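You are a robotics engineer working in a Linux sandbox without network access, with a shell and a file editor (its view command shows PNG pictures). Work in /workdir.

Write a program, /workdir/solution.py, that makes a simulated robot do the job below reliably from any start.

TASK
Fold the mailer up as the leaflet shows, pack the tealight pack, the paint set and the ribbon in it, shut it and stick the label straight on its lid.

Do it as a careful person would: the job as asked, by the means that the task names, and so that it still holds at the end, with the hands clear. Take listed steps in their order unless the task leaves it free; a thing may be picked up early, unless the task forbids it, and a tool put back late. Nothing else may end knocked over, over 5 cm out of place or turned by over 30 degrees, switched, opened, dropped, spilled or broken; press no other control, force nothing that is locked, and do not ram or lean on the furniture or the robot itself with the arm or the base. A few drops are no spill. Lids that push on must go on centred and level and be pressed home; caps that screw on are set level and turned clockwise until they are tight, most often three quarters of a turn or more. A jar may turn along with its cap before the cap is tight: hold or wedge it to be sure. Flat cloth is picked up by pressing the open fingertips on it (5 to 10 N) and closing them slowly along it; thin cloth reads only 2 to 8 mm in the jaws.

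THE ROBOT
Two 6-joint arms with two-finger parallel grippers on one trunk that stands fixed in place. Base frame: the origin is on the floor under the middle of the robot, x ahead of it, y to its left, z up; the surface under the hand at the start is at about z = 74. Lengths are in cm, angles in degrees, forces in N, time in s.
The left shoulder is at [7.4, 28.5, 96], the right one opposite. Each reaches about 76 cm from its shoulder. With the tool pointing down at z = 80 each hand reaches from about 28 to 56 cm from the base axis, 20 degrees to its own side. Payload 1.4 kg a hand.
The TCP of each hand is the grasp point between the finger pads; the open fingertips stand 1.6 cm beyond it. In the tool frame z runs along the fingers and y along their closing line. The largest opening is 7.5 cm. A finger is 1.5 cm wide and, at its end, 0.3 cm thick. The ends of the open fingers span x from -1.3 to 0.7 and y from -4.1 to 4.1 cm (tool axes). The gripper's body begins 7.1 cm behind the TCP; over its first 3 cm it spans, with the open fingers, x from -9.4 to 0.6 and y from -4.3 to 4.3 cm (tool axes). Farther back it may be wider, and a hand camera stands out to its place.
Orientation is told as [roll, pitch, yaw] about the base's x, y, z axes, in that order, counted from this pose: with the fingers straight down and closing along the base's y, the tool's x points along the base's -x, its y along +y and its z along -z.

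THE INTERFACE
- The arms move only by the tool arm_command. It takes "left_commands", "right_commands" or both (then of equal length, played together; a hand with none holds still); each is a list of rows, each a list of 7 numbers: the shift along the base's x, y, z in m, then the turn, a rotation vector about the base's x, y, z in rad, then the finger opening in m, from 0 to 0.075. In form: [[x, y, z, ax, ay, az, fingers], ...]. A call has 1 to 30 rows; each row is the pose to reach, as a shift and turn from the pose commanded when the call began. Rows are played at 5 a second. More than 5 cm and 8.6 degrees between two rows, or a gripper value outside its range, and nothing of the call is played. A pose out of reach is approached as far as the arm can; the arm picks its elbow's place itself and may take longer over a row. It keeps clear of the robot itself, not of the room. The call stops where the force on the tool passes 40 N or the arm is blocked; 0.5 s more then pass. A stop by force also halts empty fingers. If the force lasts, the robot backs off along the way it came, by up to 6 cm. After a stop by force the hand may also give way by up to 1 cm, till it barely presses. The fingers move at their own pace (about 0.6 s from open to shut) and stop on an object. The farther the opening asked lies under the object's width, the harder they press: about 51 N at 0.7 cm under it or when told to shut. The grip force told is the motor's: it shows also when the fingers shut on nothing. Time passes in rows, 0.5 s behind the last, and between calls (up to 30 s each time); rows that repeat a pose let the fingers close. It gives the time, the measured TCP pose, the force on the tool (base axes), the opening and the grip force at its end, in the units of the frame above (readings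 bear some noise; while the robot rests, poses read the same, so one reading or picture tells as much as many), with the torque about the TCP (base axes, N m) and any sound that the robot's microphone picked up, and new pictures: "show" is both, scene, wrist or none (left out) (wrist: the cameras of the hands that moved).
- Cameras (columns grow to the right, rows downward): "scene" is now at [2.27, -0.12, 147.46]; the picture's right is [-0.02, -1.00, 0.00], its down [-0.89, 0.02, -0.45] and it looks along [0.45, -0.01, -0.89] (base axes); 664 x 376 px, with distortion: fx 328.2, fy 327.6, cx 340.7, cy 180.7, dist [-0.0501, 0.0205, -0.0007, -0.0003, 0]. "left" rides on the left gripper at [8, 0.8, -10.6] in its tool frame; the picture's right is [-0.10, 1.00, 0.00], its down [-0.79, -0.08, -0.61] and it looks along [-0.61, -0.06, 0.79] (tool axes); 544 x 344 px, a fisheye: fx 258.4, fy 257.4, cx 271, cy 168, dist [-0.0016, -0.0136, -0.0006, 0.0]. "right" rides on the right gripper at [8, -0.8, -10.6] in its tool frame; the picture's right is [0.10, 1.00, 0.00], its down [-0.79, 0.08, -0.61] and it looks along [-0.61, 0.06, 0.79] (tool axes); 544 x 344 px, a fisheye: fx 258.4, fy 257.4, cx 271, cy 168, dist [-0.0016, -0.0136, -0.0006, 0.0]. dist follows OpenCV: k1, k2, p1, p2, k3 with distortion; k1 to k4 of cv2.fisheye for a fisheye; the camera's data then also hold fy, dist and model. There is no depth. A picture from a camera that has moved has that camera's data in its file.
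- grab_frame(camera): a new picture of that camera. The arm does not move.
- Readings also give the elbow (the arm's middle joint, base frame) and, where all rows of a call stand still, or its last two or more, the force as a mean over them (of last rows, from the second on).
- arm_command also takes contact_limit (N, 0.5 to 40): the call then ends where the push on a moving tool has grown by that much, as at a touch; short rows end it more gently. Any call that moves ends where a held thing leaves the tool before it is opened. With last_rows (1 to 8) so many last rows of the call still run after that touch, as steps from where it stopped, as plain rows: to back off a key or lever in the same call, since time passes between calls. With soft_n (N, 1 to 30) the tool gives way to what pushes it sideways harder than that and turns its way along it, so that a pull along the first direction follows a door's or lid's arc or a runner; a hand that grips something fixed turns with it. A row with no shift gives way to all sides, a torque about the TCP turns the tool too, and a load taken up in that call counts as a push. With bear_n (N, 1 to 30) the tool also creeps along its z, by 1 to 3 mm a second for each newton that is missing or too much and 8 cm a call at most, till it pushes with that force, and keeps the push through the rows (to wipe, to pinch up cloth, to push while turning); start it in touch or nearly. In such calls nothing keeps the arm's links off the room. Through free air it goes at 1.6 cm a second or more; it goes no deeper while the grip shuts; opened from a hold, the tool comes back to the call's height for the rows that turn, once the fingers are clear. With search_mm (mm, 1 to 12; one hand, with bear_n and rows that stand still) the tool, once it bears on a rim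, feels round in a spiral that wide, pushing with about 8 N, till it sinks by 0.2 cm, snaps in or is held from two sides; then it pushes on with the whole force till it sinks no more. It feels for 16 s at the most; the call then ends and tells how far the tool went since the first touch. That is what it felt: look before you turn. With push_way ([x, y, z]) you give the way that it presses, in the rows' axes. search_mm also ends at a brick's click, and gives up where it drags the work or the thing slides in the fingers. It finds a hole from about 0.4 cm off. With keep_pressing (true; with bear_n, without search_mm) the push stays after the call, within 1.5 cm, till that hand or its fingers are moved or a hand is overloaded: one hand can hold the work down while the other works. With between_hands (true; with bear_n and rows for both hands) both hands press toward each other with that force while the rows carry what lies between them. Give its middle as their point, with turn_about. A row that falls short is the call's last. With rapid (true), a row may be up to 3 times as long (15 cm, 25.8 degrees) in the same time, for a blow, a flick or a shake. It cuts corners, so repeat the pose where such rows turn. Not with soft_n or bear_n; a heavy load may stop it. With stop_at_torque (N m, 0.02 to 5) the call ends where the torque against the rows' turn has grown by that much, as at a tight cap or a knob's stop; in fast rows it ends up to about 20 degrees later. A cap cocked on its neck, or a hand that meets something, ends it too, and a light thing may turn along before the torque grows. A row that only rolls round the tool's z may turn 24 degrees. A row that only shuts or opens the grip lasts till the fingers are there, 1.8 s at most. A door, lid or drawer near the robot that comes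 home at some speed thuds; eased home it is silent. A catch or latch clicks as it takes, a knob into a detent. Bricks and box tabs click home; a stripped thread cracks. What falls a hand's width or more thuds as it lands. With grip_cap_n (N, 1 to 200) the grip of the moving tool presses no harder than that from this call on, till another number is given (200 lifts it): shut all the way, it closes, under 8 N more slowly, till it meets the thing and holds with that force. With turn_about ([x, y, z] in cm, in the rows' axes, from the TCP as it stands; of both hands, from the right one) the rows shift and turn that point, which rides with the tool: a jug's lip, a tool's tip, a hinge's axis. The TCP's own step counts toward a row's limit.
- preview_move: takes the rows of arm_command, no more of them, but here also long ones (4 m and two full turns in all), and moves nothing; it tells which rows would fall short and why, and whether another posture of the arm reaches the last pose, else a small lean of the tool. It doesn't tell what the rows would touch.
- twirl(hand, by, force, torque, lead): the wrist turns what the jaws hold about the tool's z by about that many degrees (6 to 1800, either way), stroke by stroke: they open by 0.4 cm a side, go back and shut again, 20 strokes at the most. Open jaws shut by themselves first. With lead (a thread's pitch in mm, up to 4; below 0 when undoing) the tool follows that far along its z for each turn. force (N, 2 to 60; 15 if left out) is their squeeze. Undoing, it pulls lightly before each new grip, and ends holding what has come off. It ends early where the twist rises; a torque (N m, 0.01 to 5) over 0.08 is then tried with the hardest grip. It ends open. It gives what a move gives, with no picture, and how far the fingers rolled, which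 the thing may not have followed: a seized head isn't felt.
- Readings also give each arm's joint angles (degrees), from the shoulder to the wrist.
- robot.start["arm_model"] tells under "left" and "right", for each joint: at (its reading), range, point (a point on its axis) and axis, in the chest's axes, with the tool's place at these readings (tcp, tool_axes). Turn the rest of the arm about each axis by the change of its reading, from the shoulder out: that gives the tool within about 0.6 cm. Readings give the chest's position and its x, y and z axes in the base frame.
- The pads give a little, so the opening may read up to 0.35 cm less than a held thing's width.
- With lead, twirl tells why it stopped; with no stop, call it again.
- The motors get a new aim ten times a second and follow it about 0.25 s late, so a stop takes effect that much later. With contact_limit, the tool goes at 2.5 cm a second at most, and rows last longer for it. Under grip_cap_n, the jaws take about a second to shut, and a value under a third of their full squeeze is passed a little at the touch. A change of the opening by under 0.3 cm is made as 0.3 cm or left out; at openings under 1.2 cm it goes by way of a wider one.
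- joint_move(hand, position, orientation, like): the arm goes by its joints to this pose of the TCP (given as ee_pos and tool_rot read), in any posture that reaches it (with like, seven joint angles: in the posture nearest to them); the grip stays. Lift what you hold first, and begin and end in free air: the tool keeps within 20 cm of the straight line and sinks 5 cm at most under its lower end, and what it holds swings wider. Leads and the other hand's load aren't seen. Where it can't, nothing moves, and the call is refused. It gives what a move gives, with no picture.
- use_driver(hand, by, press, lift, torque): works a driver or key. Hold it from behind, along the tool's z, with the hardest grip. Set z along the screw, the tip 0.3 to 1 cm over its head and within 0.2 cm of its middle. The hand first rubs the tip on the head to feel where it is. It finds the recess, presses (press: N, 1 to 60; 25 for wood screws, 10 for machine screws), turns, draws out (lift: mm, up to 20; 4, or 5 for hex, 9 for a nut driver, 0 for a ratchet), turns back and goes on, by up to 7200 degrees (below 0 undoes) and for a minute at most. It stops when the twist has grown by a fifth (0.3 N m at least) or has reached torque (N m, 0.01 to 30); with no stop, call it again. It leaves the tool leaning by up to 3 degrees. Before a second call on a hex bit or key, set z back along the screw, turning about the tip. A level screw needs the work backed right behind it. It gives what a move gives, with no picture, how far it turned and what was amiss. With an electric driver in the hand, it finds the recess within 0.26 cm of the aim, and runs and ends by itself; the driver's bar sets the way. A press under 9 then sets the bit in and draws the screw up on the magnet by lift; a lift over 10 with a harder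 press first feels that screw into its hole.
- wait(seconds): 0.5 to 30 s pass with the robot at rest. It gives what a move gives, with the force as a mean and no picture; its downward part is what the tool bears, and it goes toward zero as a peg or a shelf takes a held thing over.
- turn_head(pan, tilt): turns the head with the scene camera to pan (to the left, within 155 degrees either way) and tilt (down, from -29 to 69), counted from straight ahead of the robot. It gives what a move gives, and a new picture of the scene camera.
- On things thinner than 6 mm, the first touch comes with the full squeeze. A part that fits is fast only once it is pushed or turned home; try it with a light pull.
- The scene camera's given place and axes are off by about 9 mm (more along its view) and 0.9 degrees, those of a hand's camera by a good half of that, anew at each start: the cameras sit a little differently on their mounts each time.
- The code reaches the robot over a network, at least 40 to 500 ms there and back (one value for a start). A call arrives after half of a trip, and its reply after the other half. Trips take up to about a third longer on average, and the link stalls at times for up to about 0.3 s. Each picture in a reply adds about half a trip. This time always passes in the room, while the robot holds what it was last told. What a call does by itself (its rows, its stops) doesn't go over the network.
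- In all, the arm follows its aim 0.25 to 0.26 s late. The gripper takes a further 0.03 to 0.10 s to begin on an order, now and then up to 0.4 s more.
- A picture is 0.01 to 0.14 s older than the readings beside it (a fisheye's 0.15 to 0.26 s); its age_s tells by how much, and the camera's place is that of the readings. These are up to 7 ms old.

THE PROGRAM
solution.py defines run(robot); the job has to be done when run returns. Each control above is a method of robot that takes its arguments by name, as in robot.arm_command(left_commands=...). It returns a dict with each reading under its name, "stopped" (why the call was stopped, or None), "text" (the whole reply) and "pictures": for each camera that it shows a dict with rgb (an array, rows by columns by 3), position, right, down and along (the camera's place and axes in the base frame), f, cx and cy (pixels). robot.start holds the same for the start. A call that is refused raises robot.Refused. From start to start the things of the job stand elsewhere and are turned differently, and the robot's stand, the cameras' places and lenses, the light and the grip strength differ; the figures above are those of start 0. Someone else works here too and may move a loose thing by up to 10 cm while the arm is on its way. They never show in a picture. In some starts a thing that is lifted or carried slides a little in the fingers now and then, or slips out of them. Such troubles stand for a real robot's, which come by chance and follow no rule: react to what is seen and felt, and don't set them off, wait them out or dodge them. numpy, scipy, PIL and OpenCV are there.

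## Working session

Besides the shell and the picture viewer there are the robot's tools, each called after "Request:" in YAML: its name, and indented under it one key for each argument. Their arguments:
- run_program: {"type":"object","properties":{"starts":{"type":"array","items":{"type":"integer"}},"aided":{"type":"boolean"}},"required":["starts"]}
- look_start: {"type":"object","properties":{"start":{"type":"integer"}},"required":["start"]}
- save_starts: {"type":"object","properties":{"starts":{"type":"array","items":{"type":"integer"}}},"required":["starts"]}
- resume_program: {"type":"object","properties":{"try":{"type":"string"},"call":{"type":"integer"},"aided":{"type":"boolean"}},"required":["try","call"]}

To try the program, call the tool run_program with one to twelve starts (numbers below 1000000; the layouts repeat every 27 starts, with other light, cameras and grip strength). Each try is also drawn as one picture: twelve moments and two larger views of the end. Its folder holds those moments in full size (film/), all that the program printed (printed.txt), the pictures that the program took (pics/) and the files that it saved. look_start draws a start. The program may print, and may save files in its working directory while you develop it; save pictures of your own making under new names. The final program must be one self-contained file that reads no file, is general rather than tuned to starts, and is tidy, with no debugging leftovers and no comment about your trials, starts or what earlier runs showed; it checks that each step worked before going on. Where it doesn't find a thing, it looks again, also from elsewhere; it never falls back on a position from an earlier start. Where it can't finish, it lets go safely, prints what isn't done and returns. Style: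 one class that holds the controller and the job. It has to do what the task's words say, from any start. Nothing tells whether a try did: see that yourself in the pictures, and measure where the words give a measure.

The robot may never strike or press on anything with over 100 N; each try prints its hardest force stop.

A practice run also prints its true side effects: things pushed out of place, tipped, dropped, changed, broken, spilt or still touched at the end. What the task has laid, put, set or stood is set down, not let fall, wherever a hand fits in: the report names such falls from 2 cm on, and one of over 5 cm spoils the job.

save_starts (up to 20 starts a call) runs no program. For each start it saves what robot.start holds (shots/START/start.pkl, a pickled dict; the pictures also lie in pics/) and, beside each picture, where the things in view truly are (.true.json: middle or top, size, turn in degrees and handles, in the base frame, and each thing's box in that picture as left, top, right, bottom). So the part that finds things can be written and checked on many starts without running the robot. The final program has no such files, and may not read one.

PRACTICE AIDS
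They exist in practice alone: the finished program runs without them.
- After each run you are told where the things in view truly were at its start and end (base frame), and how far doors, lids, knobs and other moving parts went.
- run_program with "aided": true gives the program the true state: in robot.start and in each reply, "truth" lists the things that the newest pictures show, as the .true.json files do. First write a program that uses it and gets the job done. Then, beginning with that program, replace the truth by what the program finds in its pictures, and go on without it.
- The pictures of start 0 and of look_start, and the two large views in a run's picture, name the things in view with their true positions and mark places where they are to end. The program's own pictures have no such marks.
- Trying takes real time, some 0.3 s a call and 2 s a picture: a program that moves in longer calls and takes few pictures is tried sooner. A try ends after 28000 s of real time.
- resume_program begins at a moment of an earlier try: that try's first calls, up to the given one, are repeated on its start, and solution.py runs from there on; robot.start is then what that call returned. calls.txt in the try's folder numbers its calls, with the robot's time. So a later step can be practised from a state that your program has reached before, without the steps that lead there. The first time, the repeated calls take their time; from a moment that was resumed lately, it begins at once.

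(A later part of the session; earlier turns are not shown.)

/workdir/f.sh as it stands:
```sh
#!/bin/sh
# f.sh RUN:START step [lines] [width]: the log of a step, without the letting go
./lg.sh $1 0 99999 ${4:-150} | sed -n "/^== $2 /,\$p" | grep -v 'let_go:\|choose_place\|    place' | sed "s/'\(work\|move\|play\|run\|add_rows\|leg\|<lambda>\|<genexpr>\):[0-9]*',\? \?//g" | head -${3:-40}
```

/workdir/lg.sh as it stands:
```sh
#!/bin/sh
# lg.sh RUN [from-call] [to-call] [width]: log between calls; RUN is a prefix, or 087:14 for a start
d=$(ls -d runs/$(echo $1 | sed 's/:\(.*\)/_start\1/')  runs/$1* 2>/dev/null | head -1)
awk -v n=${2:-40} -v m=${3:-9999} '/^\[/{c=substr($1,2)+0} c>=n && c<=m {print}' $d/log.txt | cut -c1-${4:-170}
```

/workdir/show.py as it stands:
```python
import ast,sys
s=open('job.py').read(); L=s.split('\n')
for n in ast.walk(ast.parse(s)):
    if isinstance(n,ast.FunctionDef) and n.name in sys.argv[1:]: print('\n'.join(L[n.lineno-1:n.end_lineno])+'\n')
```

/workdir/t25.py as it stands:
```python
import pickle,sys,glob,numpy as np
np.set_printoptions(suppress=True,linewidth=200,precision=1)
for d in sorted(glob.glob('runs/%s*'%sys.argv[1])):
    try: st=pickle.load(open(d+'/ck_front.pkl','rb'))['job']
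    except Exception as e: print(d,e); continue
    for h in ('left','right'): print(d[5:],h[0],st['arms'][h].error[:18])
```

```bash
cd /workdir && ls && grep '^== ' runs/131_start181/log.txt | head -40 && ./f.sh 131:181 lw 120 200
```

```text
__pycache__
cal1.py
cal2.py
cal3.py
cal4.py
chk.py
chk2.py
core.py
crop.py
cs.py
cs2.py
cs3.py
dev.py
dry.py
dry2.py
e1.py
ed.py
exp.py
exp_close.py
exp_ear.py
exp_label.py
exp_left.py
exp_lid.py
exp_pack.py
exp_pv.py
exp_roll.py
exp_side.py
exp_tuck.py
f.sh
fit0.py
ft.py
geo.py
geo2.py
hook.py
job.py
kin.py
lay.py
lg.sh
loc_test.py
mk.sh
mont.py
o.sh
off.py
old
opt.py
out.sh
pics
pvfit.py
runs
shots
show.py
sm.sh
sn.py
snaps.py
solution.py
src
st
start0
sweep.py
t1.py
t10.py
t11.py
t12.py
t13.py
t14.py
t15.py
t16.py
t17.py
t18.py
t19.py
t2.py
t20.py
t21.py
t22.py
t23.py
t24.py
t25.py
t26.py
t27.py
t28.py
t29.py
t3.py
t30.py
t31.py
t32.py
t33.py
t34.py
t35.py
t36.py
t4.py
t5.py
t6.py
t7.py
t8.py
t9.py
tips.py
tools.py
view
== find call 0 t=0 cpu=0 None 
== front call 58 t=70 cpu=7 [ 32.76 -11.73  19.09] 
== rfe call 170 t=185 cpu=9 [37.71  1.01  0.52] F=61
== back call 193 t=208 cpu=9 [37.59  1.15  0.35] rfe=93 F=86
== rbe call 224 t=247 cpu=10 [37.54  1.08 -0.15] rfe=94 rbe=-42 F=90 rw=12 lbe=-42 B=95 L=-17
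== straight call 242 t=271 cpu=10 [37.59  1.19  0.31] rfe=93 rbe=91 F=86 rw=12 lbe=-42 B=81 L=-16
== rside call 250 t=282 cpu=11 [37.64  1.12  0.61] rfe=93 rbe=91 F=86 rw=-3 lbe=-42 B=92 L=-11
== change call 277 t=315 cpu=11 [37.55  1.57  0.93] ri=88 rfe=90 rt=91 ro=90 rbe=90 F=86 rw=-3 lbe=-42 B=91 li=3 L=-14
== lfe call 310 t=346 cpu=12 [38.89 -8.92 -0.31] ri=89 rfe=90 rt=91 ro=90 rbe=90 F=87 rw=-3 lbe=-42 B=91 L=-14
== lbe call 322 t=360 cpu=12 [38.71 -9.06  0.56] ri=89 rfe=90 rt=91 ro=90 rbe=90 F=88 rw=-3 lbe=-42 B=91 L=-14 lfe=94
== lside call 340 t=386 cpu=13 [38.72 -9.    0.21] ri=89 rfe=90 rt=91 ro=90 rbe=90 F=88 rw=-3 lbe=167 B=91 L=-14 lfe=94
== tea call 371 t=423 cpu=13 [39.28 -9.13 -2.66] ri=89 rfe=90 rt=92 ro=90 rbe=90 F=88 rw=-3 lbe=90 lo=90 lt=91 B=91 li=88 L=-14 lfe=90
== lw call 586 t=605 cpu=20 [39.67 -6.   -0.48] ri=90 rfe=90 rt=89 ro=90 rbe=90 F=89 rw=-3 lbe=90 lo=90 lt=91 B=91 li=88 L=-14 lfe=90
== lw call 586 t=605 cpu=20 [39.67 -6.   -0.48] ri=90 rfe=90 rt=89 ro=90 rbe=90 F=89 rw=-3 lbe=90 lo=90 lt=91 B=91 li=88 L=-14 lfe=90
[592] fold_wing:1518   | d[-0.1,-0.0,0] L[-3.3,27.9,17.0]F[1,0,0]g0.0/44 R[-2.7,-28.2,17.4]F[1,-1,1]g0.0/41
[594] fold_wing:1519   | d[-0.1,-0.0,0] R[-7.5,-1.9,9.6]F[1,0,0]g5.0/0
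    fit 2 moved [0.05 0.12 0.34] err [0.14 0.16 0.01] {'lid': -14} 138 0
[597] fold_wing:1520  F=90 B=90 | d[-0.2,-0.1,-0] R[-5.7,-1.8,3.6]F[-2,0,2]g0.2/58
[599] fold_wing:1523   | d[-0.2,-0.1,-0] R[-5.7,-1.9,3.5]F[-2,1,10]g0.2/58
[602] fold_wing:1526  lw=3 | d[-0.1,-0.1,1] L[11.0,11.4,11.2]F[0,1,0]g2.0/0
[604] fold_wing:1529  lw=27 | d[-0.1,-0.1,1] L[5.3,12.4,11.9]F[2,0,0]g3.0/0
[606] fold_wing:1529  lw=52 | d[-0.2,-0.1,1] L[4.7,11.7,11.9]F[2,2,0]g5.0/0
[608] fold_wing:1529  lw=66 | d[-0.2,-0.1,1] L[3.5,10.1,12.0]F[-1,1,0]g6.3/0
[610] fold_wing:1529  lw=39 L=-5 | d[-0.2,-0.1,1] L[3.7,8.5,12.6]F[-1,1,-1]g6.6/0
[612] fold_wing:1529  T=-1 | d[-0.2,-0.1,1] L[4.4,7.4,13.1]F[-2,0,0]g6.3/0
[614] fold_wing:1529   | d[-0.2,-0.1,1] L[5.1,5.7,13.3]F[-1,0,0]g4.8/0
[616] fold_wing:1530  lw=5 L=4 T=1 | d[-0.2,-0.1,1] L[5.0,5.8,13.0]F[-2,1,4]g0.2/58
[618] fold_wing:1532  lw=21 | d[-0.2,-0.1,1] L[6.2,15.1,12.0]F[2,0,-1]g6.0/0
[620] fold_wing:1533  L=-4 | d[-0.1,-0.1,1] R[-7.3,-2.0,9.6]F[0,0,-1]g5.0/0
[622] fold_wing:1534   | d[-0.1,-0.1,1] L[-3.9,28.0,16.9]F[1,-1,1]g0.0/45 R[-2.6,-28.2,17.3]F[0,1,-1]g0.0/40
    fit 2 moved [-0.04 -0.17  0.35] err [ 0.08 -0.05 -0.27] {'lid': -5} 230 44
    is_bent left_wing False
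    fit 2 moved [-0.01  0.02 -0.06] err [ 0.07 -0.04 -0.32] {} 232 45
[630] fold_wing:1518   | d[-0.1,0.0,0] L[-3.1,27.7,17.2]F[1,0,0]g0.0/44 R[-2.7,-28.3,17.2]F[1,-1,0]g0.0/40
[632] fold_wing:1519   | d[-0.1,0.0,0] R[-7.5,-1.9,9.5]F[-1,0,0]g5.0/0
    fit 2 moved [0.02 0.22 0.56] err [0.09 0.18 0.23] {'lid': -5} 144 43
[635] fold_wing:1520   | d[-0.4,-0.1,-0] R[-5.8,-1.7,3.6]F[-1,1,1]g0.2/58
[637] fold_wing:1523   | d[-0.4,-0.1,0] R[-5.8,-1.8,3.5]F[-1,0,12]g0.2/58
    fit 2 moved [-0.22  0.12  0.3 ] err [ 0.17  0.2  -0.04] {} 167 44
[640] fold_wing:1526   | d[-0.2,-0.2,0] L[9.9,11.1,11.6]F[-1,0,1]g2.0/0
[642] fold_wing:1529  lw=49 | d[-0.2,-0.2,0] L[4.0,12.4,11.3]F[2,0,0]g3.0/0
[644] fold_wing:1529  lw=31 | d[-0.2,-0.2,0] L[2.9,11.3,11.1]F[1,0,-1]g5.0/0
[646] fold_wing:1529   | d[-0.2,-0.2,0] L[2.6,9.8,11.7]F[0,0,0]g6.3/0
[648] fold_wing:1529   | d[-0.2,-0.2,0] L[3.2,8.7,12.3]F[-1,0,0]g6.3/0
[650] fold_wing:1529   | d[-0.2,-0.2,0] L[3.9,7.5,12.9]F[-2,1,1]g6.3/0
[652] fold_wing:1529   | d[-0.2,-0.2,0] L[4.8,5.7,13.3]F[-1,1,0]g4.8/0
[654] fold_wing:1530  lw=6 L=4 T=-1 | d[-0.2,-0.2,0] L[5.1,5.7,13.0]F[-1,2,4]g0.2/58
[656] fold_wing:1532  lw=20 | d[-0.2,-0.2,0] L[6.2,15.0,12.0]F[2,-1,0]g6.0/0
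[658] fold_wing:1533  L=-3 | d[-0.2,-0.2,0] R[-7.2,-2.0,9.7]F[0,0,0]g5.0/0
[660] fold_wing:1534   | d[-0.2,-0.2,0] L[-3.1,28.1,16.9]F[1,0,0]g0.0/44 R[-3.1,-28.1,17.0]F[0,0,0]g0.0/40
    fit 2 moved [-0.09 -0.23 -0.3 ] err [ 0.08 -0.03 -0.34] {'lid': -5} 221 42
    is_bent left_wing False
TROUBLE ['fold_flap:1193'] RuntimeError("it doesn't stay bent")
    relocated [39.25 -5.84 -0.16] {'left_wing': 21, 'lid': -5}
[686] fold_wing:1518   | d[-0.1,0.0,1] L[-3.1,27.8,17.3]F[0,0,1]g0.0/42 R[-2.8,-28.1,17.3]F[1,-1,0]g0.0/43
[688] fold_wing:1519   | d[-0.1,0.0,1] R[-7.4,-1.8,9.4]F[-1,-1,1]g5.0/0
    fit 2 moved [0.05 0.14 0.38] err [ 0.15  0.14 -0.24] {'lid': -4} 159 0
[691] fold_wing:1520   | d[-0.4,-0.1,0] R[-5.8,-1.9,3.6]F[-2,0,2]g0.2/58
[693] fold_wing:1523   | d[-0.4,-0.1,0] R[-5.8,-2.0,3.5]F[-1,1,11]g0.2/58
[696] fold_wing:1526   | d[-0.1,-0.1,1] L[9.9,11.1,11.7]F[0,1,0]g2.0/0
[698] fold_wing:1529  lw=47 | d[-0.1,-0.1,1] L[4.0,12.5,11.1]F[1,0,0]g3.0/0
[700] fold_wing:1529  lw=31 | d[-0.1,-0.1,1] L[3.1,11.4,11.1]F[1,0,0]g5.0/0
[702] fold_wing:1529   | d[-0.1,-0.1,1] L[2.7,9.8,11.6]F[0,0,0]g6.3/0
[704] fold_wing:1529   | d[-0.1,-0.1,1] L[3.2,8.5,12.2]F[0,0,-1]g6.6/0
[706] fold_wing:1529   | d[-0.1,-0.1,1] L[4.0,7.3,12.9]F[0,2,0]g6.3/0
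[708] fold_wing:1529   | d[-0.0,-0.1,0] L[4.8,5.8,13.2]F[-2,2,0]g4.8/0
[710] fold_wing:1530  lw=6 L=5 | d[-0.0,-0.2,0] L[5.1,5.9,13.2]F[-2,4,4]g0.2/59
[712] fold_wing:1532  lw=20 | d[-0.0,-0.2,0] L[6.2,15.0,12.1]F[0,-1,-1]g6.1/0
[714] fold_wing:1533  L=-2 | d[-0.0,-0.2,-0] R[-7.2,-1.9,9.5]F[0,0,0]g5.0/0
[716] fold_wing:1534   | d[-0.0,-0.2,-0] L[-3.6,28.0,16.9]F[1,0,0]g0.0/42 R[-2.6,-28.2,17.1]F[-1,0,-1]g0.0/44
    fit 2 moved [ 0.04 -0.26 -0.48] err [ 0.09 -0.04 -0.16] {'lid': -5} 241 41
    is_bent left_wing False
    fit 2 moved [-0.02  0.03 -0.06] err [ 0.07 -0.01 -0.22] {} 249 42
[724] fold_wing:1518   | d[-0.1,0.0,0] L[-3.5,27.7,17.2]F[0,0,0]g0.0/41 R[-2.3,-28.2,17.3]F[1,0,0]g0.0/45
[726] fold_wing:1519   | d[-0.1,0.0,0] R[-7.3,-2.0,9.5]F[1,0,0]g5.0/0
    fit 2 moved [0.02 0.18 0.43] err [0.09 0.17 0.21] {'lid': -5} 136 40
[729] fold_wing:1520   | d[-0.2,-0.1,0] R[-5.7,-2.0,3.6]F[-2,-1,0]g0.2/58
[731] fold_wing:1523   | d[-0.2,-0.1,0] R[-5.7,-2.1,3.5]F[0,0,12]g0.2/58
    fit 2 moved [-0.09  0.08 -0.07] err [ 0.1   0.15 -0.44] {} 172 36
[734] fold_wing:1526   | d[-0.1,-0.1,0] L[9.9,11.0,11.7]F[-1,1,-1]g2.0/0
[736] fold_wing:1529  lw=47 | d[-0.1,-0.1,0] L[4.3,12.4,11.2]F[2,0,-1]g3.0/0
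[738] fold_wing:1529  lw=68 | d[-0.1,-0.1,0] L[3.5,11.4,11.2]F[2,1,-1]g5.0/0
[740] fold_wing:1529  lw=31 | d[-0.1,-0.1,0] L[2.7,9.8,11.6]F[0,2,0]g6.3/0
[742] fold_wing:1529   | d[-0.1,-0.1,0] L[3.3,8.5,12.2]F[-1,0,0]g6.6/0
[744] fold_wing:1529   | d[-0.1,-0.1,0] L[3.9,7.4,12.7]F[-2,0,0]g6.3/0
[746] fold_wing:1529   | d[-0.1,-0.1,0] L[4.9,5.5,13.3]F[-2,1,0]g4.8/0
[748] fold_wing:1530  lw=5 L=4 | d[-0.1,-0.1,0] L[5.1,5.6,12.9]F[-2,0,2]g0.2/58
[750] fold_wing:1532  lw=20 | d[-0.1,-0.1,0] L[6.1,15.0,12.0]F[0,0,0]g6.0/0
[752] fold_wing:1533  L=-2 | d[-0.1,-0.1,0] R[-7.4,-1.9,9.6]F[1,0,-1]g5.0/0
[754] fold_wing:1534   | d[-0.1,-0.1,0] L[-3.7,27.9,17.1]F[1,1,0]g0.0/44 R[-2.4,-28.2,17.3]F[1,0,0]g0.0/43
    fit 2 moved [-0.06 -0.14  0.19] err [ 0.03  0.   -0.25] {'lid': -4} 228 42
    is_bent left_wing False
TROUBLE ['fold_flap:1193'] RuntimeError("it doesn't stay bent")
    relocated [39.03 -5.82 -0.72] {'left_wing': 21, 'lid': -4}
[780] fold_wing:1518   | d[-0.1,-0.0,0] L[-3.2,27.8,17.3]F[1,0,0]g0.0/42 R[-2.6,-28.2,17.3]F[1,-1,0]g0.0/45
[782] fold_wing:1519   | d[-0.1,-0.0,0] R[-7.4,-2.0,9.4]F[-1,0,0]g5.0/0
    fit 2 moved [0.02 0.12 0.02] err [ 0.08  0.13 -0.31] {'lid': -4} 157 0
[785] fold_wing:1520   | d[-0.3,-0.0,0] R[-5.7,-1.9,3.5]F[-1,0,2]g0.2/54
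[787] fold_wing:1523   | d[-0.3,-0.0,0] R[-5.7,-2.0,3.4]F[-1,0,12]g0.2/53
[790] fold_wing:1526   | d[-0.2,-0.1,1] L[9.8,11.1,11.6]F[-1,1,0]g2.0/0
[792] fold_wing:1529  lw=49 | d[-0.2,-0.1,1] L[3.9,12.5,11.3]F[1,0,-2]g3.0/0
[794] fold_wing:1529  lw=68 | d[-0.2,-0.1,1] L[3.1,11.5,11.2]F[1,1,0]g5.0/0
[796] fold_wing:1529  lw=31 | d[-0.2,-0.1,1] L[2.5,9.8,11.5]F[-1,1,0]g6.3/0
[798] fold_wing:1529   | d[-0.2,-0.1,1] L[3.2,8.7,12.2]F[-1,0,0]g6.3/0
[800] fold_wing:1529   | d[-0.2,-0.1,1] L[4.0,7.5,12.8]F[-1,0,0]g6.3/0
[802] fold_wing:1529   | d[-0.2,-0.1,1] L[4.7,5.8,13.2]F[0,2,0]g4.8/0
[804] fold_wing:1530  lw=6 L=5 | d[-0.1,-0.1,0] L[5.1,5.9,13.3]F[-2,5,3]g0.2/58
[806] fold_wing:1532  lw=20 | d[-0.1,-0.1,0] L[6.3,15.0,12.0]F[2,-1,-1]g6.0/0
[808] fold_wing:1533  L=-2 | d[-0.1,-0.1,0] R[-7.3,-1.9,9.7]F[0,1,-1]g5.0/0
[810] fold_wing:1534   | d[-0.1,-0.1,0] L[-3.8,28.1,16.9]F[1,0,0]g0.0/42 R[-2.4,-28.1,17.2]F[-1,1,-1]g0.0/43
    fit 2 moved [-0.01 -0.24 -0.04] err [ 0.07 -0.09 -0.08] {'lid': -4} 233 41
    is_bent left_wing False
    fit 2 moved [ 0.02  0.03 -0.15] err [ 0.09 -0.06 -0.23] {} 239 42
[818] fold_wing:1518   | d[-0.1,0.1,0] L[-3.5,27.7,17.2]F[1,0,0]g0.0/44 R[-2.4,-28.2,17.2]F[0,-1,-1]g0.0/43
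[820] fold_wing:1519   | d[-0.1,0.1,0] R[-7.3,-1.9,9.5]F[0,-1,1]g5.0/0
    fit 2 moved [0.05 0.18 1.15] err [0.14 0.13 0.92] {'lid': -4} 143 40
[823] fold_wing:1520   | d[-0.3,-0.0,-0] R[-5.8,-1.9,3.7]F[-3,-1,3]g0.2/58
[825] fold_wing:1523   | d[-0.3,-0.0,-0] R[-5.8,-2.0,3.6]F[-2,-2,14]g0.2/58
    fit 2 moved [-0.15  0.06 -0.23] err [0.19 0.08 0.12] {} 175 43
[828] fold_wing:1526   | d[-0.2,-0.1,-0] L[10.0,10.9,11.5]F[0,1,0]g2.0/0
[830] fold_wing:1529  lw=47 | d[-0.2,-0.1,-0] L[4.2,12.3,11.2]F[2,0,0]g3.0/0
[832] fold_wing:1529  lw=69 | d[-0.2,-0.1,-0] L[3.3,11.5,11.1]F[1,2,0]g5.0/0
[834] fold_wing:1529  lw=31 | d[-0.2,-0.1,-0] L[2.7,9.8,11.5]F[-2,0,0]g6.3/0
[836] fold_wing:1529   | d[-0.2,-0.1,-0] L[3.2,8.5,12.3]F[0,0,0]g6.6/0
[838] fold_wing:1529   | d[-0.2,-0.1,-0] L[3.9,7.3,12.9]F[-1,1,0]g6.3/0
[840] fold_wing:1529   | d[-0.2,-0.1,-0] L[4.8,5.5,13.3]F[0,0,1]g4.8/0
[842] fold_wing:1530  lw=5 L=4 | d[-0.2,-0.1,-0] L[5.0,5.5,12.9]F[-1,1,3]g0.2/58
[844] fold_wing:1532  lw=20 | d[-0.2,-0.1,-0] L[6.1,15.1,12.0]F[-1,0,-1]g6.0/0
[846] fold_wing:1533  L=-2 | d[-0.2,-0.1,-0] R[-7.1,-1.9,9.5]F[1,0,-1]g5.0/0
[848] fold_wing:1534   | d[-0.2,-0.1,-0] L[-3.6,28.1,16.9]F[1,0,-1]g0.0/44 R[-2.9,-28.2,17.1]F[-2,0,0]g0.0/39
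    fit 2 moved [-0.09 -0.2  -0.33] err [ 0.1  -0.11 -0.21] {'lid': -4} 246 41
    is_bent left_wing False
TROUBLE ['fold_flap:1193'] RuntimeError("it doesn't stay bent")
```

```bash
cd /workdir && python show.py fold_wing && wc -l src/*.py && grep -n '    def ' job.py | awk -F'def ' '{print $2}' | cut -d'(' -f1 | tr '\n' ' '
```

```text
    def fold_wing(self, hand):
        """Swings a wing round into the jaws and squeezes it flat on the lid, so that it stays at a right angle."""
        side, wing = SIDE[hand], hand + "_wing"

        def push(angle, lid, grip, force=0, radius=3.8):
            rot = turn([0, 0, side * np.interp(angle, [45, 150], [15, 0])]) @ sideways(hand, 62 - 4 * side, 5)
            return self.poke(wing, 17.3, side * (8.62 + radius), {"back": 90, "lid": lid, wing: angle}, rot,
                             np.interp(angle, [0, 90, 150, 180], [0.9, 0.6, 0.4, 0.15]), force, grip, side)

        holder, hold = OTHER[hand], self.pinch(OTHER[hand], 90, station=2)
        clear = beside(hold, [-1.8, 0, 0], grip=5)
        self.place_tray()
        self.stand_by(*HANDS)
        self.approach(holder, beside(clear, 6 * UP, free=True), "lid")
        self.work(holder, [clear, hold], rest=3)
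        if not 0.12 < self.width(holder) < 0.7:
            raise RuntimeError("the front wall can't be held")
        self.work(holder, {**hold, "push": -10 * UP})
        self.locate()
        lid = self.angles["lid"]
        self.work(hand, [beside(push(-40, lid, 2), [0, 6 * side, 0], free=True), push(-40, lid, 2)])
        for angle, give, grip in ((25, 12, 3), (50, 14, 5), (70, 11, 6.3), (85, 7, 6.5), (100, 3, 6.3), (125, 2, 4.8)):
            square = push(angle - 10, lid, grip, 3 + angle / 125)["push"]
            self.drive(hand, {**push(angle, lid / 2 + give, grip), "push": square})
        self.work(hand, push(180, 5, 0, 0, 2.4), rest=3)
        path = [push(angle, -3, grip, 0, 3.3) for angle, grip in ((125, 4.2), (100, 5.5), (60, 6))]
        self.work(hand, path + [beside(path[-1], [0, 3.5 * side, 0])])
        self.work(holder, [hold, {**clear, "rows": 4}, beside(clear, 6 * UP)])
        self.stand_by(*HANDS)
        self.angles["lid"] = 0

   151 src/1_head.py
   290 src/2_motion.py
   509 src/3_sight.py
   418 src/4_fold.py
   130 src/5_pack.py
   135 src/6_lid.py
   126 src/7_label.py
    84 src/8_job.py
  1843 total
__init__ make_arm fk solve true_pose ik margin read_pose read_joints width where aim command_for leg straight move add_rows commands row within_reach clear_of_trunk halt play strain in_short_steps settle park at local placed box_for work drive folded poke project shifted hand_camera look sample channels card_colours free_mask rims per_panel silhouette outline fit_outline overlap misses fit_mailer angles draw locate relocate cut_edges is_bent evidence lid_angle evidence plan_view table_edge find_blank thing_mask corners fit_thing pose mismatch fit_tealight_top plausible find_thing possible good radial seek in_tray choose_place pose cost camera_from_blank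 find_fingertips survey_poses calibrate moved gap misses survey front_hand margin slide_blank stand_by approach front_axes straddle pinch lift_front_edge carry bend_front pinch hold_front release_front fold_front under_lid behind_back raise_lid fold_back bent fold_flap fold_front_ear push fold_back_ear swing push straighten_back fork wall_grip side_poke lift_side roll_side prop press_tabs palm fold_side hold_tray steady_for let_go_of_tray change_hands place_tray grasp pull_nearer pick holds filling put put_back pack lid_grip fold_wing push tuck_grip bend_tuck lid_shift fold_tuck shut_lid swing press peel_label go peel dabs lay_label lay beside_lid label_on_lid stick_label label_slip steps flap side let_go attempt run 
```

```bash
cd /workdir && python show.py poke drive work sideways lid_grip 2>/dev/null | head -120; ls runs/131_start181 | head -40; ls runs/131_start181/pics | tail -30; python t25.py 131 2>&1 | tail -20
```

```text
def sideways(hand, out, back):
    """Tool axes of a hand that reaches in from its side, with the jaws closing along u tilted up by back."""
    return turn([0, -back, 0]) @ lean(hand, 90, out, 0)

    def work(self, hand=None, path=None, **more):
        """Moves through waypoints in the mailer's frame."""
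        self.move(frame=self.box_for, **({hand: path} if hand else {}), **more)

    def drive(self, hand, goal, tolerance=0.5):
        """Goes to a waypoint against a crease, the harder the farther it falls short; gives what is still missing."""
        self.work(hand, goal)
        arm = self.arms[hand]
        way = arm.push[:3] / np.linalg.norm(arm.push[:3])
        for left in range(4, -1, -1):
            miss = (self.aim(hand)["tip"] - self.where(hand)) @ way
            if miss < tolerance or not left:
                return miss
            self.move(**{hand: dict(push=arm.push[:3] + way * min(1.3 * miss, 2.5))})

    def poke(self, name, u, v, angles, rot, gap, force=0.0, grip=0.0, finger=0, **more):
        """The waypoint where the fingertips, or one of them, push the outside of a panel folded to these angles."""
        point, ahead = self.folded(name, [(u, v, -gap), (u, v, 1 - gap)], angles)
        return waypoint(point + finger * rot[:, 1] * grip / 2, rot, grip, force * (ahead - point), **more)

    def lid_grip(self, angle, press=0, **more):
        """The right fingers have the upright lid's edge between them."""
        return waypoint(self.folded("lid", [16.5, -7.1, 0], {"back": 90, "lid": angle}), sideways("right", 60, angle),
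                        push=-press * UP, **more)

calls.txt
ck_back.pkl
ck_change.pkl
ck_find.pkl
ck_front.pkl
ck_lbe.pkl
ck_lfe.pkl
ck_lside.pkl
ck_lw.pkl
ck_rbe.pkl
ck_rfe.pkl
ck_rside.pkl
ck_straight.pkl
ck_tea.pkl
film
film.png
log.txt
pics
printed.txt
snap_004_survey_scene.pkl
snap_007_survey_left.pkl
snap_010_survey_left.pkl
snap_013_survey_left.pkl
snap_016_survey_left.pkl
snap_019_survey_left.pkl
snap_022_survey_left.pkl
snap_025_survey_left.pkl
snap_028_survey_left.pkl
snap_033_survey_right.pkl
snap_036_survey_right.pkl
snap_039_survey_right.pkl
snap_042_survey_right.pkl
snap_045_survey_right.pkl
snap_048_survey_right.pkl
snap_051_survey_right.pkl
snap_054_survey_right.pkl
snap_057_survey_scene.pkl
snap_058_survey_scene.pkl
snap_061_choose_place_scene.pkl
snap_062_choose_place_scene.pkl
796_scene.json
796_scene.png
799_scene.json
799_scene.png
800_scene.json
800_scene.png
805_scene.json
805_scene.png
810_scene.json
810_scene.png
833_scene.json
833_scene.png
834_scene.json
834_scene.png
837_scene.json
837_scene.png
838_scene.json
838_scene.png
843_scene.json
843_scene.png
848_scene.json
848_scene.png
871_scene.json
871_scene.png
872_scene.json
872_scene.png
873_scene.json
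873_scene.png
890_scene.json
890_scene.png
131_start175 l [-0.2  0.4  0.6 -0.8 -1.6 -1.1  0.3  0.2  0.3  0.6 -0.4  0.3  0.5  0.1 -0.4  0.1  0.1  0.3]
131_start175 r [-0.2  0.1  0.5 -0.9 -1.2  2.9 -0.1 -0.2 -0.2 -0.7 -0.6 -0.2 -0.1 -0.1 -0.3 -0.4  0.1  0.3]
131_start179 l [-0.3  0.3  0.2  1.2 -2.3  3.1  0.5 -0.   0.2  0.6  0.1  0.4 -0.1  0.6 -0.1  0.2  0.1  0. ]
131_start179 r [ 0.1  0.1  0.3 -0.5  0.6 -5.4 -0.3  0.3 -0.1 -0.6 -0.5  0.1  0.1  0.2 -0.4  0.2 -0.2 -0.2]
131_start181 l [ 0.1  0.1 -0.  -2.3  0.3  2.8 -0.   0.2  0.2  0.5 -0.2 -0.2 -0.2  0.   0.6 -0.4  0.5 -0.2]
131_start181 r [-0.1  0.2  1.2 -1.6  1.2  3.4  0.4  0.2  0.2 -0.1 -0.6 -0.1  0.3 -0.2 -0.1 -0.1  0.1  0.2]
131_start194 l [-0.1  0.1  0.7  2.1  1.2  4.5  0.5 -0.1 -0.1  0.4 -0.6  0.1  0.2 -0.1 -0.2 -0.3 -0.1  0.1]
131_start194 r [ 0.3  0.   0.4 -0.3  1.9 -2.8 -0.   0.6 -0.1 -0.5 -0.7  0.5  0.3 -0.  -0.3  0.2 -0.2 -0.3]
```

```bash
cd /workdir && sed -n 1,151p src/1_head.py
```

```text
"""Folds a roll-end mailer from its flat blank, packs three things in it, shuts it and labels its lid.

Lengths are in cm, angles in degrees and forces in N. The mailer's frame has its origin on the table under the middle
of the base panel, u toward the lid and v to the left. A waypoint is a dict with the fingertips' place (tip), the
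tool's axes (rot), the opening (grip) and the force and torque that the soft arm is to exert there (push).
"""
import re
from contextlib import suppress
from functools import partial
from types import SimpleNamespace

import cv2
import numpy as np
from scipy.ndimage import map_coordinates
from scipy.optimize import least_squares, minimize
from scipy.spatial.transform import Rotation

HANDS = ("left", "right")
SIDE = {"left": 1, "right": -1}
OTHER = {"left": "right", "right": "left"}
UP = np.array([0.0, 0.0, 1.0])
TABLE = 74.0

JOINTS = [0, 1, 3, 4, 5, 6]
DOWN = np.diag([-1.0, 1.0, -1.0])
TIP = np.array([0.0, 0.0, 1.6])
WRIST = np.array([4.4, 0.0, 16.63])
CAMERA = np.array([8.0, 0.0, -12.2])
UPPER_ARM, FOREARM = 26.4, np.hypot(6, 24.5)
TIP_CORNERS = np.array([[0.67, 3.95, 1.6], [0.67, -3.95, 1.6]])
FRICTION = np.array([0.17, 0.68, 0.45, 0.3, 0.35, 0.33])
STIFFNESS = np.array([80.0, 80.0, 80.0, 10.0, 10.0, 10.0])

CARD = 0.29
LID_TOP = 6.6
# Panels of the flat blank: parent, the way from the crease to the free edge, corners (the first lies on the crease).
PANELS = {
    "base": (None, None, [(-5.62, -9.82), (5.62, -9.82), (5.62, 9.82), (-5.62, 9.82)]),
    "front": ("base", (-1, 0), [(-5.62, -9.45), (-11.85, -9.45), (-11.85, 9.45), (-5.62, 9.45)]),
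    "back": ("base", (1, 0), [(5.62, -9.45), (11.93, -9.45), (11.93, 9.45), (5.62, 9.45)]),
    "lid": ("back", (1, 0), [(11.93, -8.62), (22.95, -8.62), (22.95, 8.62), (11.93, 8.62)]),
    "tuck": ("lid", (1, 0), [(22.95, -8.2), (27, -8.2), (28.1, -7.6), (28.55, -6.4), (28.55, 6.4), (28.1, 7.6),
                             (27, 8.2), (22.95, 8.2)])}
SIDE_PANELS = {
    "front_ear": ("front", [(-5.9, 9.45), (-5.9, 14.6), (-10.3, 14.6), (-11.6, 12.2), (-11.6, 9.45)]),
    "back_ear": ("back", [(5.9, 9.45), (5.9, 14.6), (10.3, 14.6), (11.7, 12.2), (11.7, 9.45)]),
    "wing": ("lid", [(12.2, 8.62), (13.2, 10.8), (15, 12.7), (17.5, 13.8), (20.5, 13.8), (22.6, 8.62)]),
    "outer": ("base", [(-5.65, 9.82), (-5.65, 16.14), (5.65, 16.14), (5.65, 9.82)]),
    "top": ("{}_outer", [(-5.5, 16.14), (-5.3, 16.83), (5.3, 16.83), (5.5, 16.14)]),
    "inner": ("{}_top", [(-5.3, 16.83), (-5.1, 22.9), (5.1, 22.9), (5.3, 16.83)])}
PANELS.update({f"{hand}_{name}": (parent.format(hand), (0, side), [(u, side * v) for u, v in corners])
               for hand, side in SIDE.items() for name, (parent, corners) in SIDE_PANELS.items()})
RIMS = {name: np.vstack([np.linspace(a, b, int(np.hypot(*np.subtract(b, a)) / 0.6) + 1, endpoint=False)
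                         for a, b in zip(corners, np.roll(corners, -1, 0))])
        for name, (_, _, corners) in PANELS.items()}
FLAT = np.vstack(list(RIMS.values()))
# Points of the table that have to be free for the blank, to fold its right and left side, and to pack and shut it.
ROOM_BLANK = FLAT[FLAT[:, 0] > -4]
ROOM_RIGHT = np.vstack([ROOM_BLANK, [(u, -24) for u in range(3, 22, 3)], [(-3.5, 24)]])
ROOM_LEFT = np.array([(u, 28 if u > 3 else 34.5) for u in range(-3, 21, 3)] + [(u, -11) for u in (-3, 0, 3, 6)])
ROOM_TRAY = np.array([(u, v) for u in (-3, 0, 3, 6) for v in (-11, 11)])

# Each thing's size, how well a picture has to match it (anywhere, and where it is expected), and the height that it
# lies at; for those to pack, their place across the mailer and the tool's outward lean there.
SIZES = {"tealight pack": (8.2, 4.2, 2.0), "paint set": (8.8, 3.2, 2.0), "ribbon": (5.2, 5.2, 1.8),
         "label": (6.6, 9.0, 0.0)}
LEAST_MATCH = {"tealight pack": (0.65, 0.48), "paint set": (0.45, 0.4), "ribbon": (0.45, 0.4), "label": (0.55, 0.5)}
BOARD, FEEDER = 0.9, 7.5
PLACES = {"tealight pack": (5.2, 8), "paint set": (-5.3, -8), "ribbon": (-0.3, 0)}


def sin(angle):
    return np.sin(np.radians(angle))


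def cos(angle):
    return np.cos(np.radians(angle))


def acos(value):
    return np.degrees(np.arccos(np.clip(value, -1, 1)))


def atan(y, x):
    return np.degrees(np.arctan2(y, x))


def turn(vector):
    """Rotation matrix of a rotation vector."""
    return cv2.Rodrigues(np.radians(np.asarray(vector, float)))[0]


def turn_of(matrix):
    """Rotation vector of a rotation matrix."""
    return Rotation.from_matrix(matrix).as_rotvec(degrees=True)


def rpy(roll, pitch, yaw):
    return turn([0, 0, yaw]) @ turn([0, pitch, 0]) @ turn([roll, 0, 0]) @ DOWN


def facing(z, x):
    """Tool axes with the fingers along z and the camera toward x."""
    x = x - z * (z @ x)
    x = x / np.linalg.norm(x)
    return np.array([x, np.cross(z, x), z]).T


def lean(hand, yaw, out, back):
    """Tool axes with the camera turned outward by yaw and the wrist leaning out and back toward the robot."""
    return turn([-SIDE[hand] * out, -back, 0]) @ turn([0, 0, -SIDE[hand] * yaw]) @ DOWN


def sideways(hand, out, back):
    """Tool axes of a hand that reaches in from its side, with the jaws closing along u tilted up by back."""
    return turn([0, -back, 0]) @ lean(hand, 90, out, 0)


def label_grip(dip):
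    """Tool axes of the left hand that has the label's near left corner between its fingers, dipping forward."""
    return turn([0, dip, 0]) @ turn([0, 0, -35]) @ facing(np.array([1.0, 0, 0]), np.array([0, -1.0, 0]))


def waypoint(tip, rot, grip=0.0, push=(0, 0, 0), **more):
    return dict(tip=np.asarray(tip, float), rot=rot, grip=grip, push=push, **more)


def beside(goal, shift, **more):
    return {**goal, "tip": goal["tip"] + shift, "push": (0, 0, 0), **more}


def backed(goal, distance, **more):
    return beside(goal, -distance * goal["rot"][:, 2], **more)


def rolled(goal, angle, v):
    """The waypoint of a hand that tips the mailer over the line on the table at v."""
    spin = turn([-np.sign(v) * angle, 0, 0])
    return {**goal, "tip": spin @ (goal["tip"] - [0, v, 0]) + [0, v, 0], "rot": spin @ goal["rot"]}


class Job:
    def __init__(self, robot):
        self.robot = robot
        self.reply = robot.start
        self.arms = {hand: self.make_arm(hand) for hand in HANDS}
        self.scene_error = np.zeros(6)
        self.nearest = self.box = self.place = self.filled = self.taken_from = self.slip = None
        self.angles, self.to_pack = {}, list(PLACES)
        self.clicks = 0
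```

```bash
cd /workdir && ls runs | grep -E '^(12[0-9]|13[0-9])_' | tr '\n' ' '; echo; sed -n 1,200p hook.py | head -120
```

```text
120_start108 120_start109 120_start111 120_start112 120_start113 120_start114 120_start115 120_start116 120_start121 120_start124 120_start127 120_start130 121_start111 122_start135 122_start136 122_start138 122_start139 122_start140 122_start141 122_start142 122_start143 122_start148 122_start151 122_start154 122_start157 123_start139 124_start143 125_start140 126_start143 126_start146 126_start147 126_start148 126_start150 126_start152 126_start153 126_start155 126_start156 126_start157 126_start158 126_start160 127_start155 128_start153 129_start162 129_start163 129_start164 129_start165 129_start166 129_start167 129_start168 129_start169 129_start170 129_start171 130_start172 130_start173 130_start174 130_start175 130_start176 130_start177 130_start178 130_start179 130_start180 130_start181 130_start188 130_start194 131_start175 131_start179 131_start181 131_start194 


# ======================================================== development hook
import pickle, sys, time, traceback
np.set_printoptions(suppress=True, linewidth=170, precision=2)
SHORT = {'front wall':'F','back wall':'B','lid':'L','tuck flap':'T','left front ear':'lfe','right front ear':'rfe','left back ear':'lbe','right back ear':'rbe','left outer wall':'lo','right outer wall':'ro','left wall top':'lt','right wall top':'rt','left inner wall':'li','right inner wall':'ri','left lid wing':'lw','right lid wing':'rw'}
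PIV = {'F': (-5.62, 0), 'B': (5.62, 0), 'lo': (0, 9.82), 'ro': (0, -9.82)}
def log(*a):
    with open('log.txt', 'a') as f: print(*a, file=f)
def truebox(truth):
    T = {t['name']: t for t in truth}; m = T.get('mailer')
    if not m: return None
    A = {SHORT[n[7:]]: t for n, t in T.items() if n[7:] in SHORT}
    y = [atan(A[k]['axis'][1], A[k]['axis'][0]) + o for k, o in (('F', -90), ('B', 90), ('L', 90), ('lo', 0), ('ro', 180)) if k in A]
    return np.array([*m['centre'][:2], np.mean([(a + 180) % 360 - 180 for a in y]) if y else (m['yaw'] + 270) % 360 - 180])
class Counted:
    def __init__(s, robot, n=0): s._r = robot; s.n = n; s.notes = []; s.start = robot.start; s.Refused = robot.Refused; s.truth = robot.start.get('truth') or []
    def __getattr__(s, name):
        f = getattr(s._r, name)
        def call(**k):
            o = f(**k); s.n += 1
            if name == 'preview_move' and 'short' in o['text']: s.notes[:] = [n for n in s.notes if n[:2] != 'PV'] + ['PV%d:' % (1 + sum(int(n[2]) for n in s.notes if n[:2] == 'PV') % 9) + re.sub(r'hand would fall short|the arm would meet|; .*', '', o['text'])[:60]]
            if o.get('truth'): s.truth = o['truth']
            s.notes += re.findall('heard:.*', o.get('text', '')) + ([o['stopped'][:90]] if o.get('stopped') else []) + re.findall('.*short.*', o.get('text', '') if name != 'preview_move' else '')
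            return o
        return call
class Dev(Job):
    gauge = np.zeros(3); last = {}; known = {}
    def caller(s):
        f = sys._getframe(1)
        while f.f_code.co_name in ('move', 'work', 'play', 'drive', 'settle', 'tell', 'approach', 'look', 'carry', 'locate', 'stand_by', 'park', '<genexpr>', '<lambda>'): f = f.f_back
        return f'{f.f_code.co_name}:{f.f_lineno}'
    def tell(s, hands=(), tag=''):
        T = {t['name']: t for t in s.robot.truth}; A = {SHORT[n[7:]]: round(t['now']) for n, t in T.items() if n[7:] in SHORT}
        ch = {k: v for k, v in A.items() if abs(v - s.last.get(k, 0)) > 1.5}; s.last = {**s.last, **ch}; s.known = {**s.known, **A}
        b = truebox(s.robot.truth); box = ''
        if b is not None and s.box is not None:
            d = b - s.gauge - s.box; box = 'd[%.1f,%.1f,%.0f]' % tuple(d) + (' tilt%d' % T['mailer']['tilt'] if T['mailer']['tilt'] > 1 else '')
        H = ' '.join(f"{h[0].upper()}{(s.local(s.where(h)) if s.box is not None else s.where(h)).round(1).tolist()}F{np.array(s.reply[h + '_wrist_force']).round().astype(int).tolist()}g{s.width(h):.1f}/{s.reply[h + '_grip_force']:.0f}".replace(' ', '') for h in hands)
        log(f"[{s.robot.n}] {s.caller()} {tag}", ' '.join(f'{k}={v}' for k, v in ch.items()), '|', box, H, *s.robot.notes); s.robot.notes.clear()
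    def play(s, rows, **k):
        try: super().play(rows, **k)
        finally:
            if s.caller()[:6] != 'settle' and sys._getframe(1).f_code.co_name != 'settle': s.tell(list(rows))
        for c in WATCH.get(s.caller().split(':')[0], ()): s.look(c)
    def move(s, **k):
        P = {h: (k[h] if isinstance(k[h], list) else [k[h]]) for h in HANDS if h in k}
        if s.caller().split(':')[0] not in WATCH: return super().move(**k)
        n = max(map(len, P.values()))
        for i in range(n): super().move(**{**k, **{h: p[i] if i < len(p) else {} for h, p in P.items()}, **({} if i == n - 1 else {'rest': 0})})
    def look(s, name='scene'):
        c = super().look(name)
        pickle.dump(dict(camera=c, box=s.box, angles=s.angles, truth=s.robot.truth, gauge=s.gauge, known=s.known), open(f'snap_{s.robot.n:03d}_{s.caller().split(":")[0]}_{name}.pkl', 'wb'))
        return c
    def fit_mailer(s, camera, loose, reach):
        f = super().fit_mailer(camera, loose, reach); b = truebox(s.robot.truth)
        if reach == 4: return f
        if f and (loose or abs(f.x[:3] / [1, 1, 4]).max() > .3 or f.wrong > 15 or b is None or abs((f.box - b + s.gauge) / [1, 1, 4]).max() > .3): log('    fit', reach, 'moved', f.x[:3], 'err', f.box - (b - s.gauge) if b is not None else '', {k: round(f.angles[k]) for k in loose}, f.matched, f.wrong)
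        if not f: log('    fit none')
        return f
    def calibrate(s, *a):
        ok = super().calibrate(*a); b = truebox(s.robot.truth)
        if ok and b is not None: s.gauge = b - s.box
        log('calibrated', ok, s.box, 'gauge', s.gauge); return ok
    def filling(s):
        a = super().filling(); log('    filling', a, [(t['name'], s.local(t['centre'] - np.r_[s.gauge[:2], 0]).round(1).tolist(), t['yaw'], t['tilt']) for t in s.robot.truth if t['name'] in PLACES]); return a
    def is_bent(s, name):
        r = super().is_bent(name); log('    is_bent', name, r); return r
    def lid_angle(s):
        r = super().lid_angle(); log('    lid_angle', r); return r
    def choose_place(s, *a, **k):
        g = super().choose_place(*a, **k); log('    place', g); return g
    def relocate(s, c):
        super().relocate(c); log('    relocated', s.box, {k: round(s.angles.get(k, 0)) for k in c})
    def save(s, name):
        pickle.dump(dict(n=s.robot.n, seen={h: s.read_joints(h) for h in HANDS}, job={k: v for k, v in s.__dict__.items() if k not in ('robot', 'reply')}), open('ck_' + name + '.pkl', 'wb'))
        log(f"== {name} call {s.robot.n} t={s.reply['time_s']:.0f} cpu={time.process_time():.0f}", s.box, ' '.join(f'{k}={v}' for k, v in s.known.items() if abs(v) > 2))
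NAMES = 'find front rfe back rbe straight rside change lfe lbe lside tea lw tuck rw shut label'.split()
def run(robot):
    j = Dev(Counted(robot))
    def logged(step):
        def go():
            try: step()
            except Exception:
                log('TROUBLE', [f'{f.name}:{f.lineno}' for f in traceback.extract_tb(sys.exc_info()[2])[1:]], repr(sys.exc_info()[1]))
                try: j.look()
                except Exception: pass
                if not RETRY: raise KeyboardInterrupt
                raise
        return go
    try:
        if RESUME:
            import glob
            sts = [(p, pickle.load(open(p, 'rb'))) for r in (RESUME if isinstance(RESUME, list) else [RESUME]) for p in glob.glob('/workdir/runs/%s*/ck_%s.pkl' % r)]
            p, st = min(sts, key=lambda e: sum(abs(e[1]['job']['arms'][h].q - j.read_joints(h)).sum() for h in HANDS) if 'seen' not in e[1] else sum(abs(e[1]['seen'][h] - j.read_joints(h)).sum() for h in HANDS))
            first = p.split('ck_')[1][:-4]; first = {'pai': 'tea', 'rib': 'tea'}.get(first, first); log('resumed', p); st['job']['filled'] = None if isinstance(st['job'].get('filled'), dict) else st['job'].get('filled'); j.__dict__.update(st['job']); j.robot.n = st['n']; fix(j)
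        for name, (what, step, creases) in list(zip(NAMES, j.steps()))[NAMES.index(first) if RESUME else 0:]:
            j.save(name)
            if name == UNTIL: break
            if not j.attempt(what, logged(step), creases): log('FAILED', name); return
        else: j.save('end')
        extra(j)
    except (Exception, KeyboardInterrupt):
        log('FAILED', [f'{f.name}:{f.lineno}' for f in traceback.extract_tb(sys.exc_info()[2])], repr(sys.exc_info()[1]))
RETRY = True
RESUME = None; UNTIL = None; WATCH = {}
def extra(j): pass
def fix(j): pass
def _slip(s):
    r = Job.label_slip(s); log('    slip', r, [(s.local(np.array(t['centre']) - np.r_[s.gauge[:2], 0]) - s.local(s.where('left')), t['yaw'], t['tilt']) for t in s.robot.truth if t['name'] == 'label']); return r
Dev.label_slip = _slip
```

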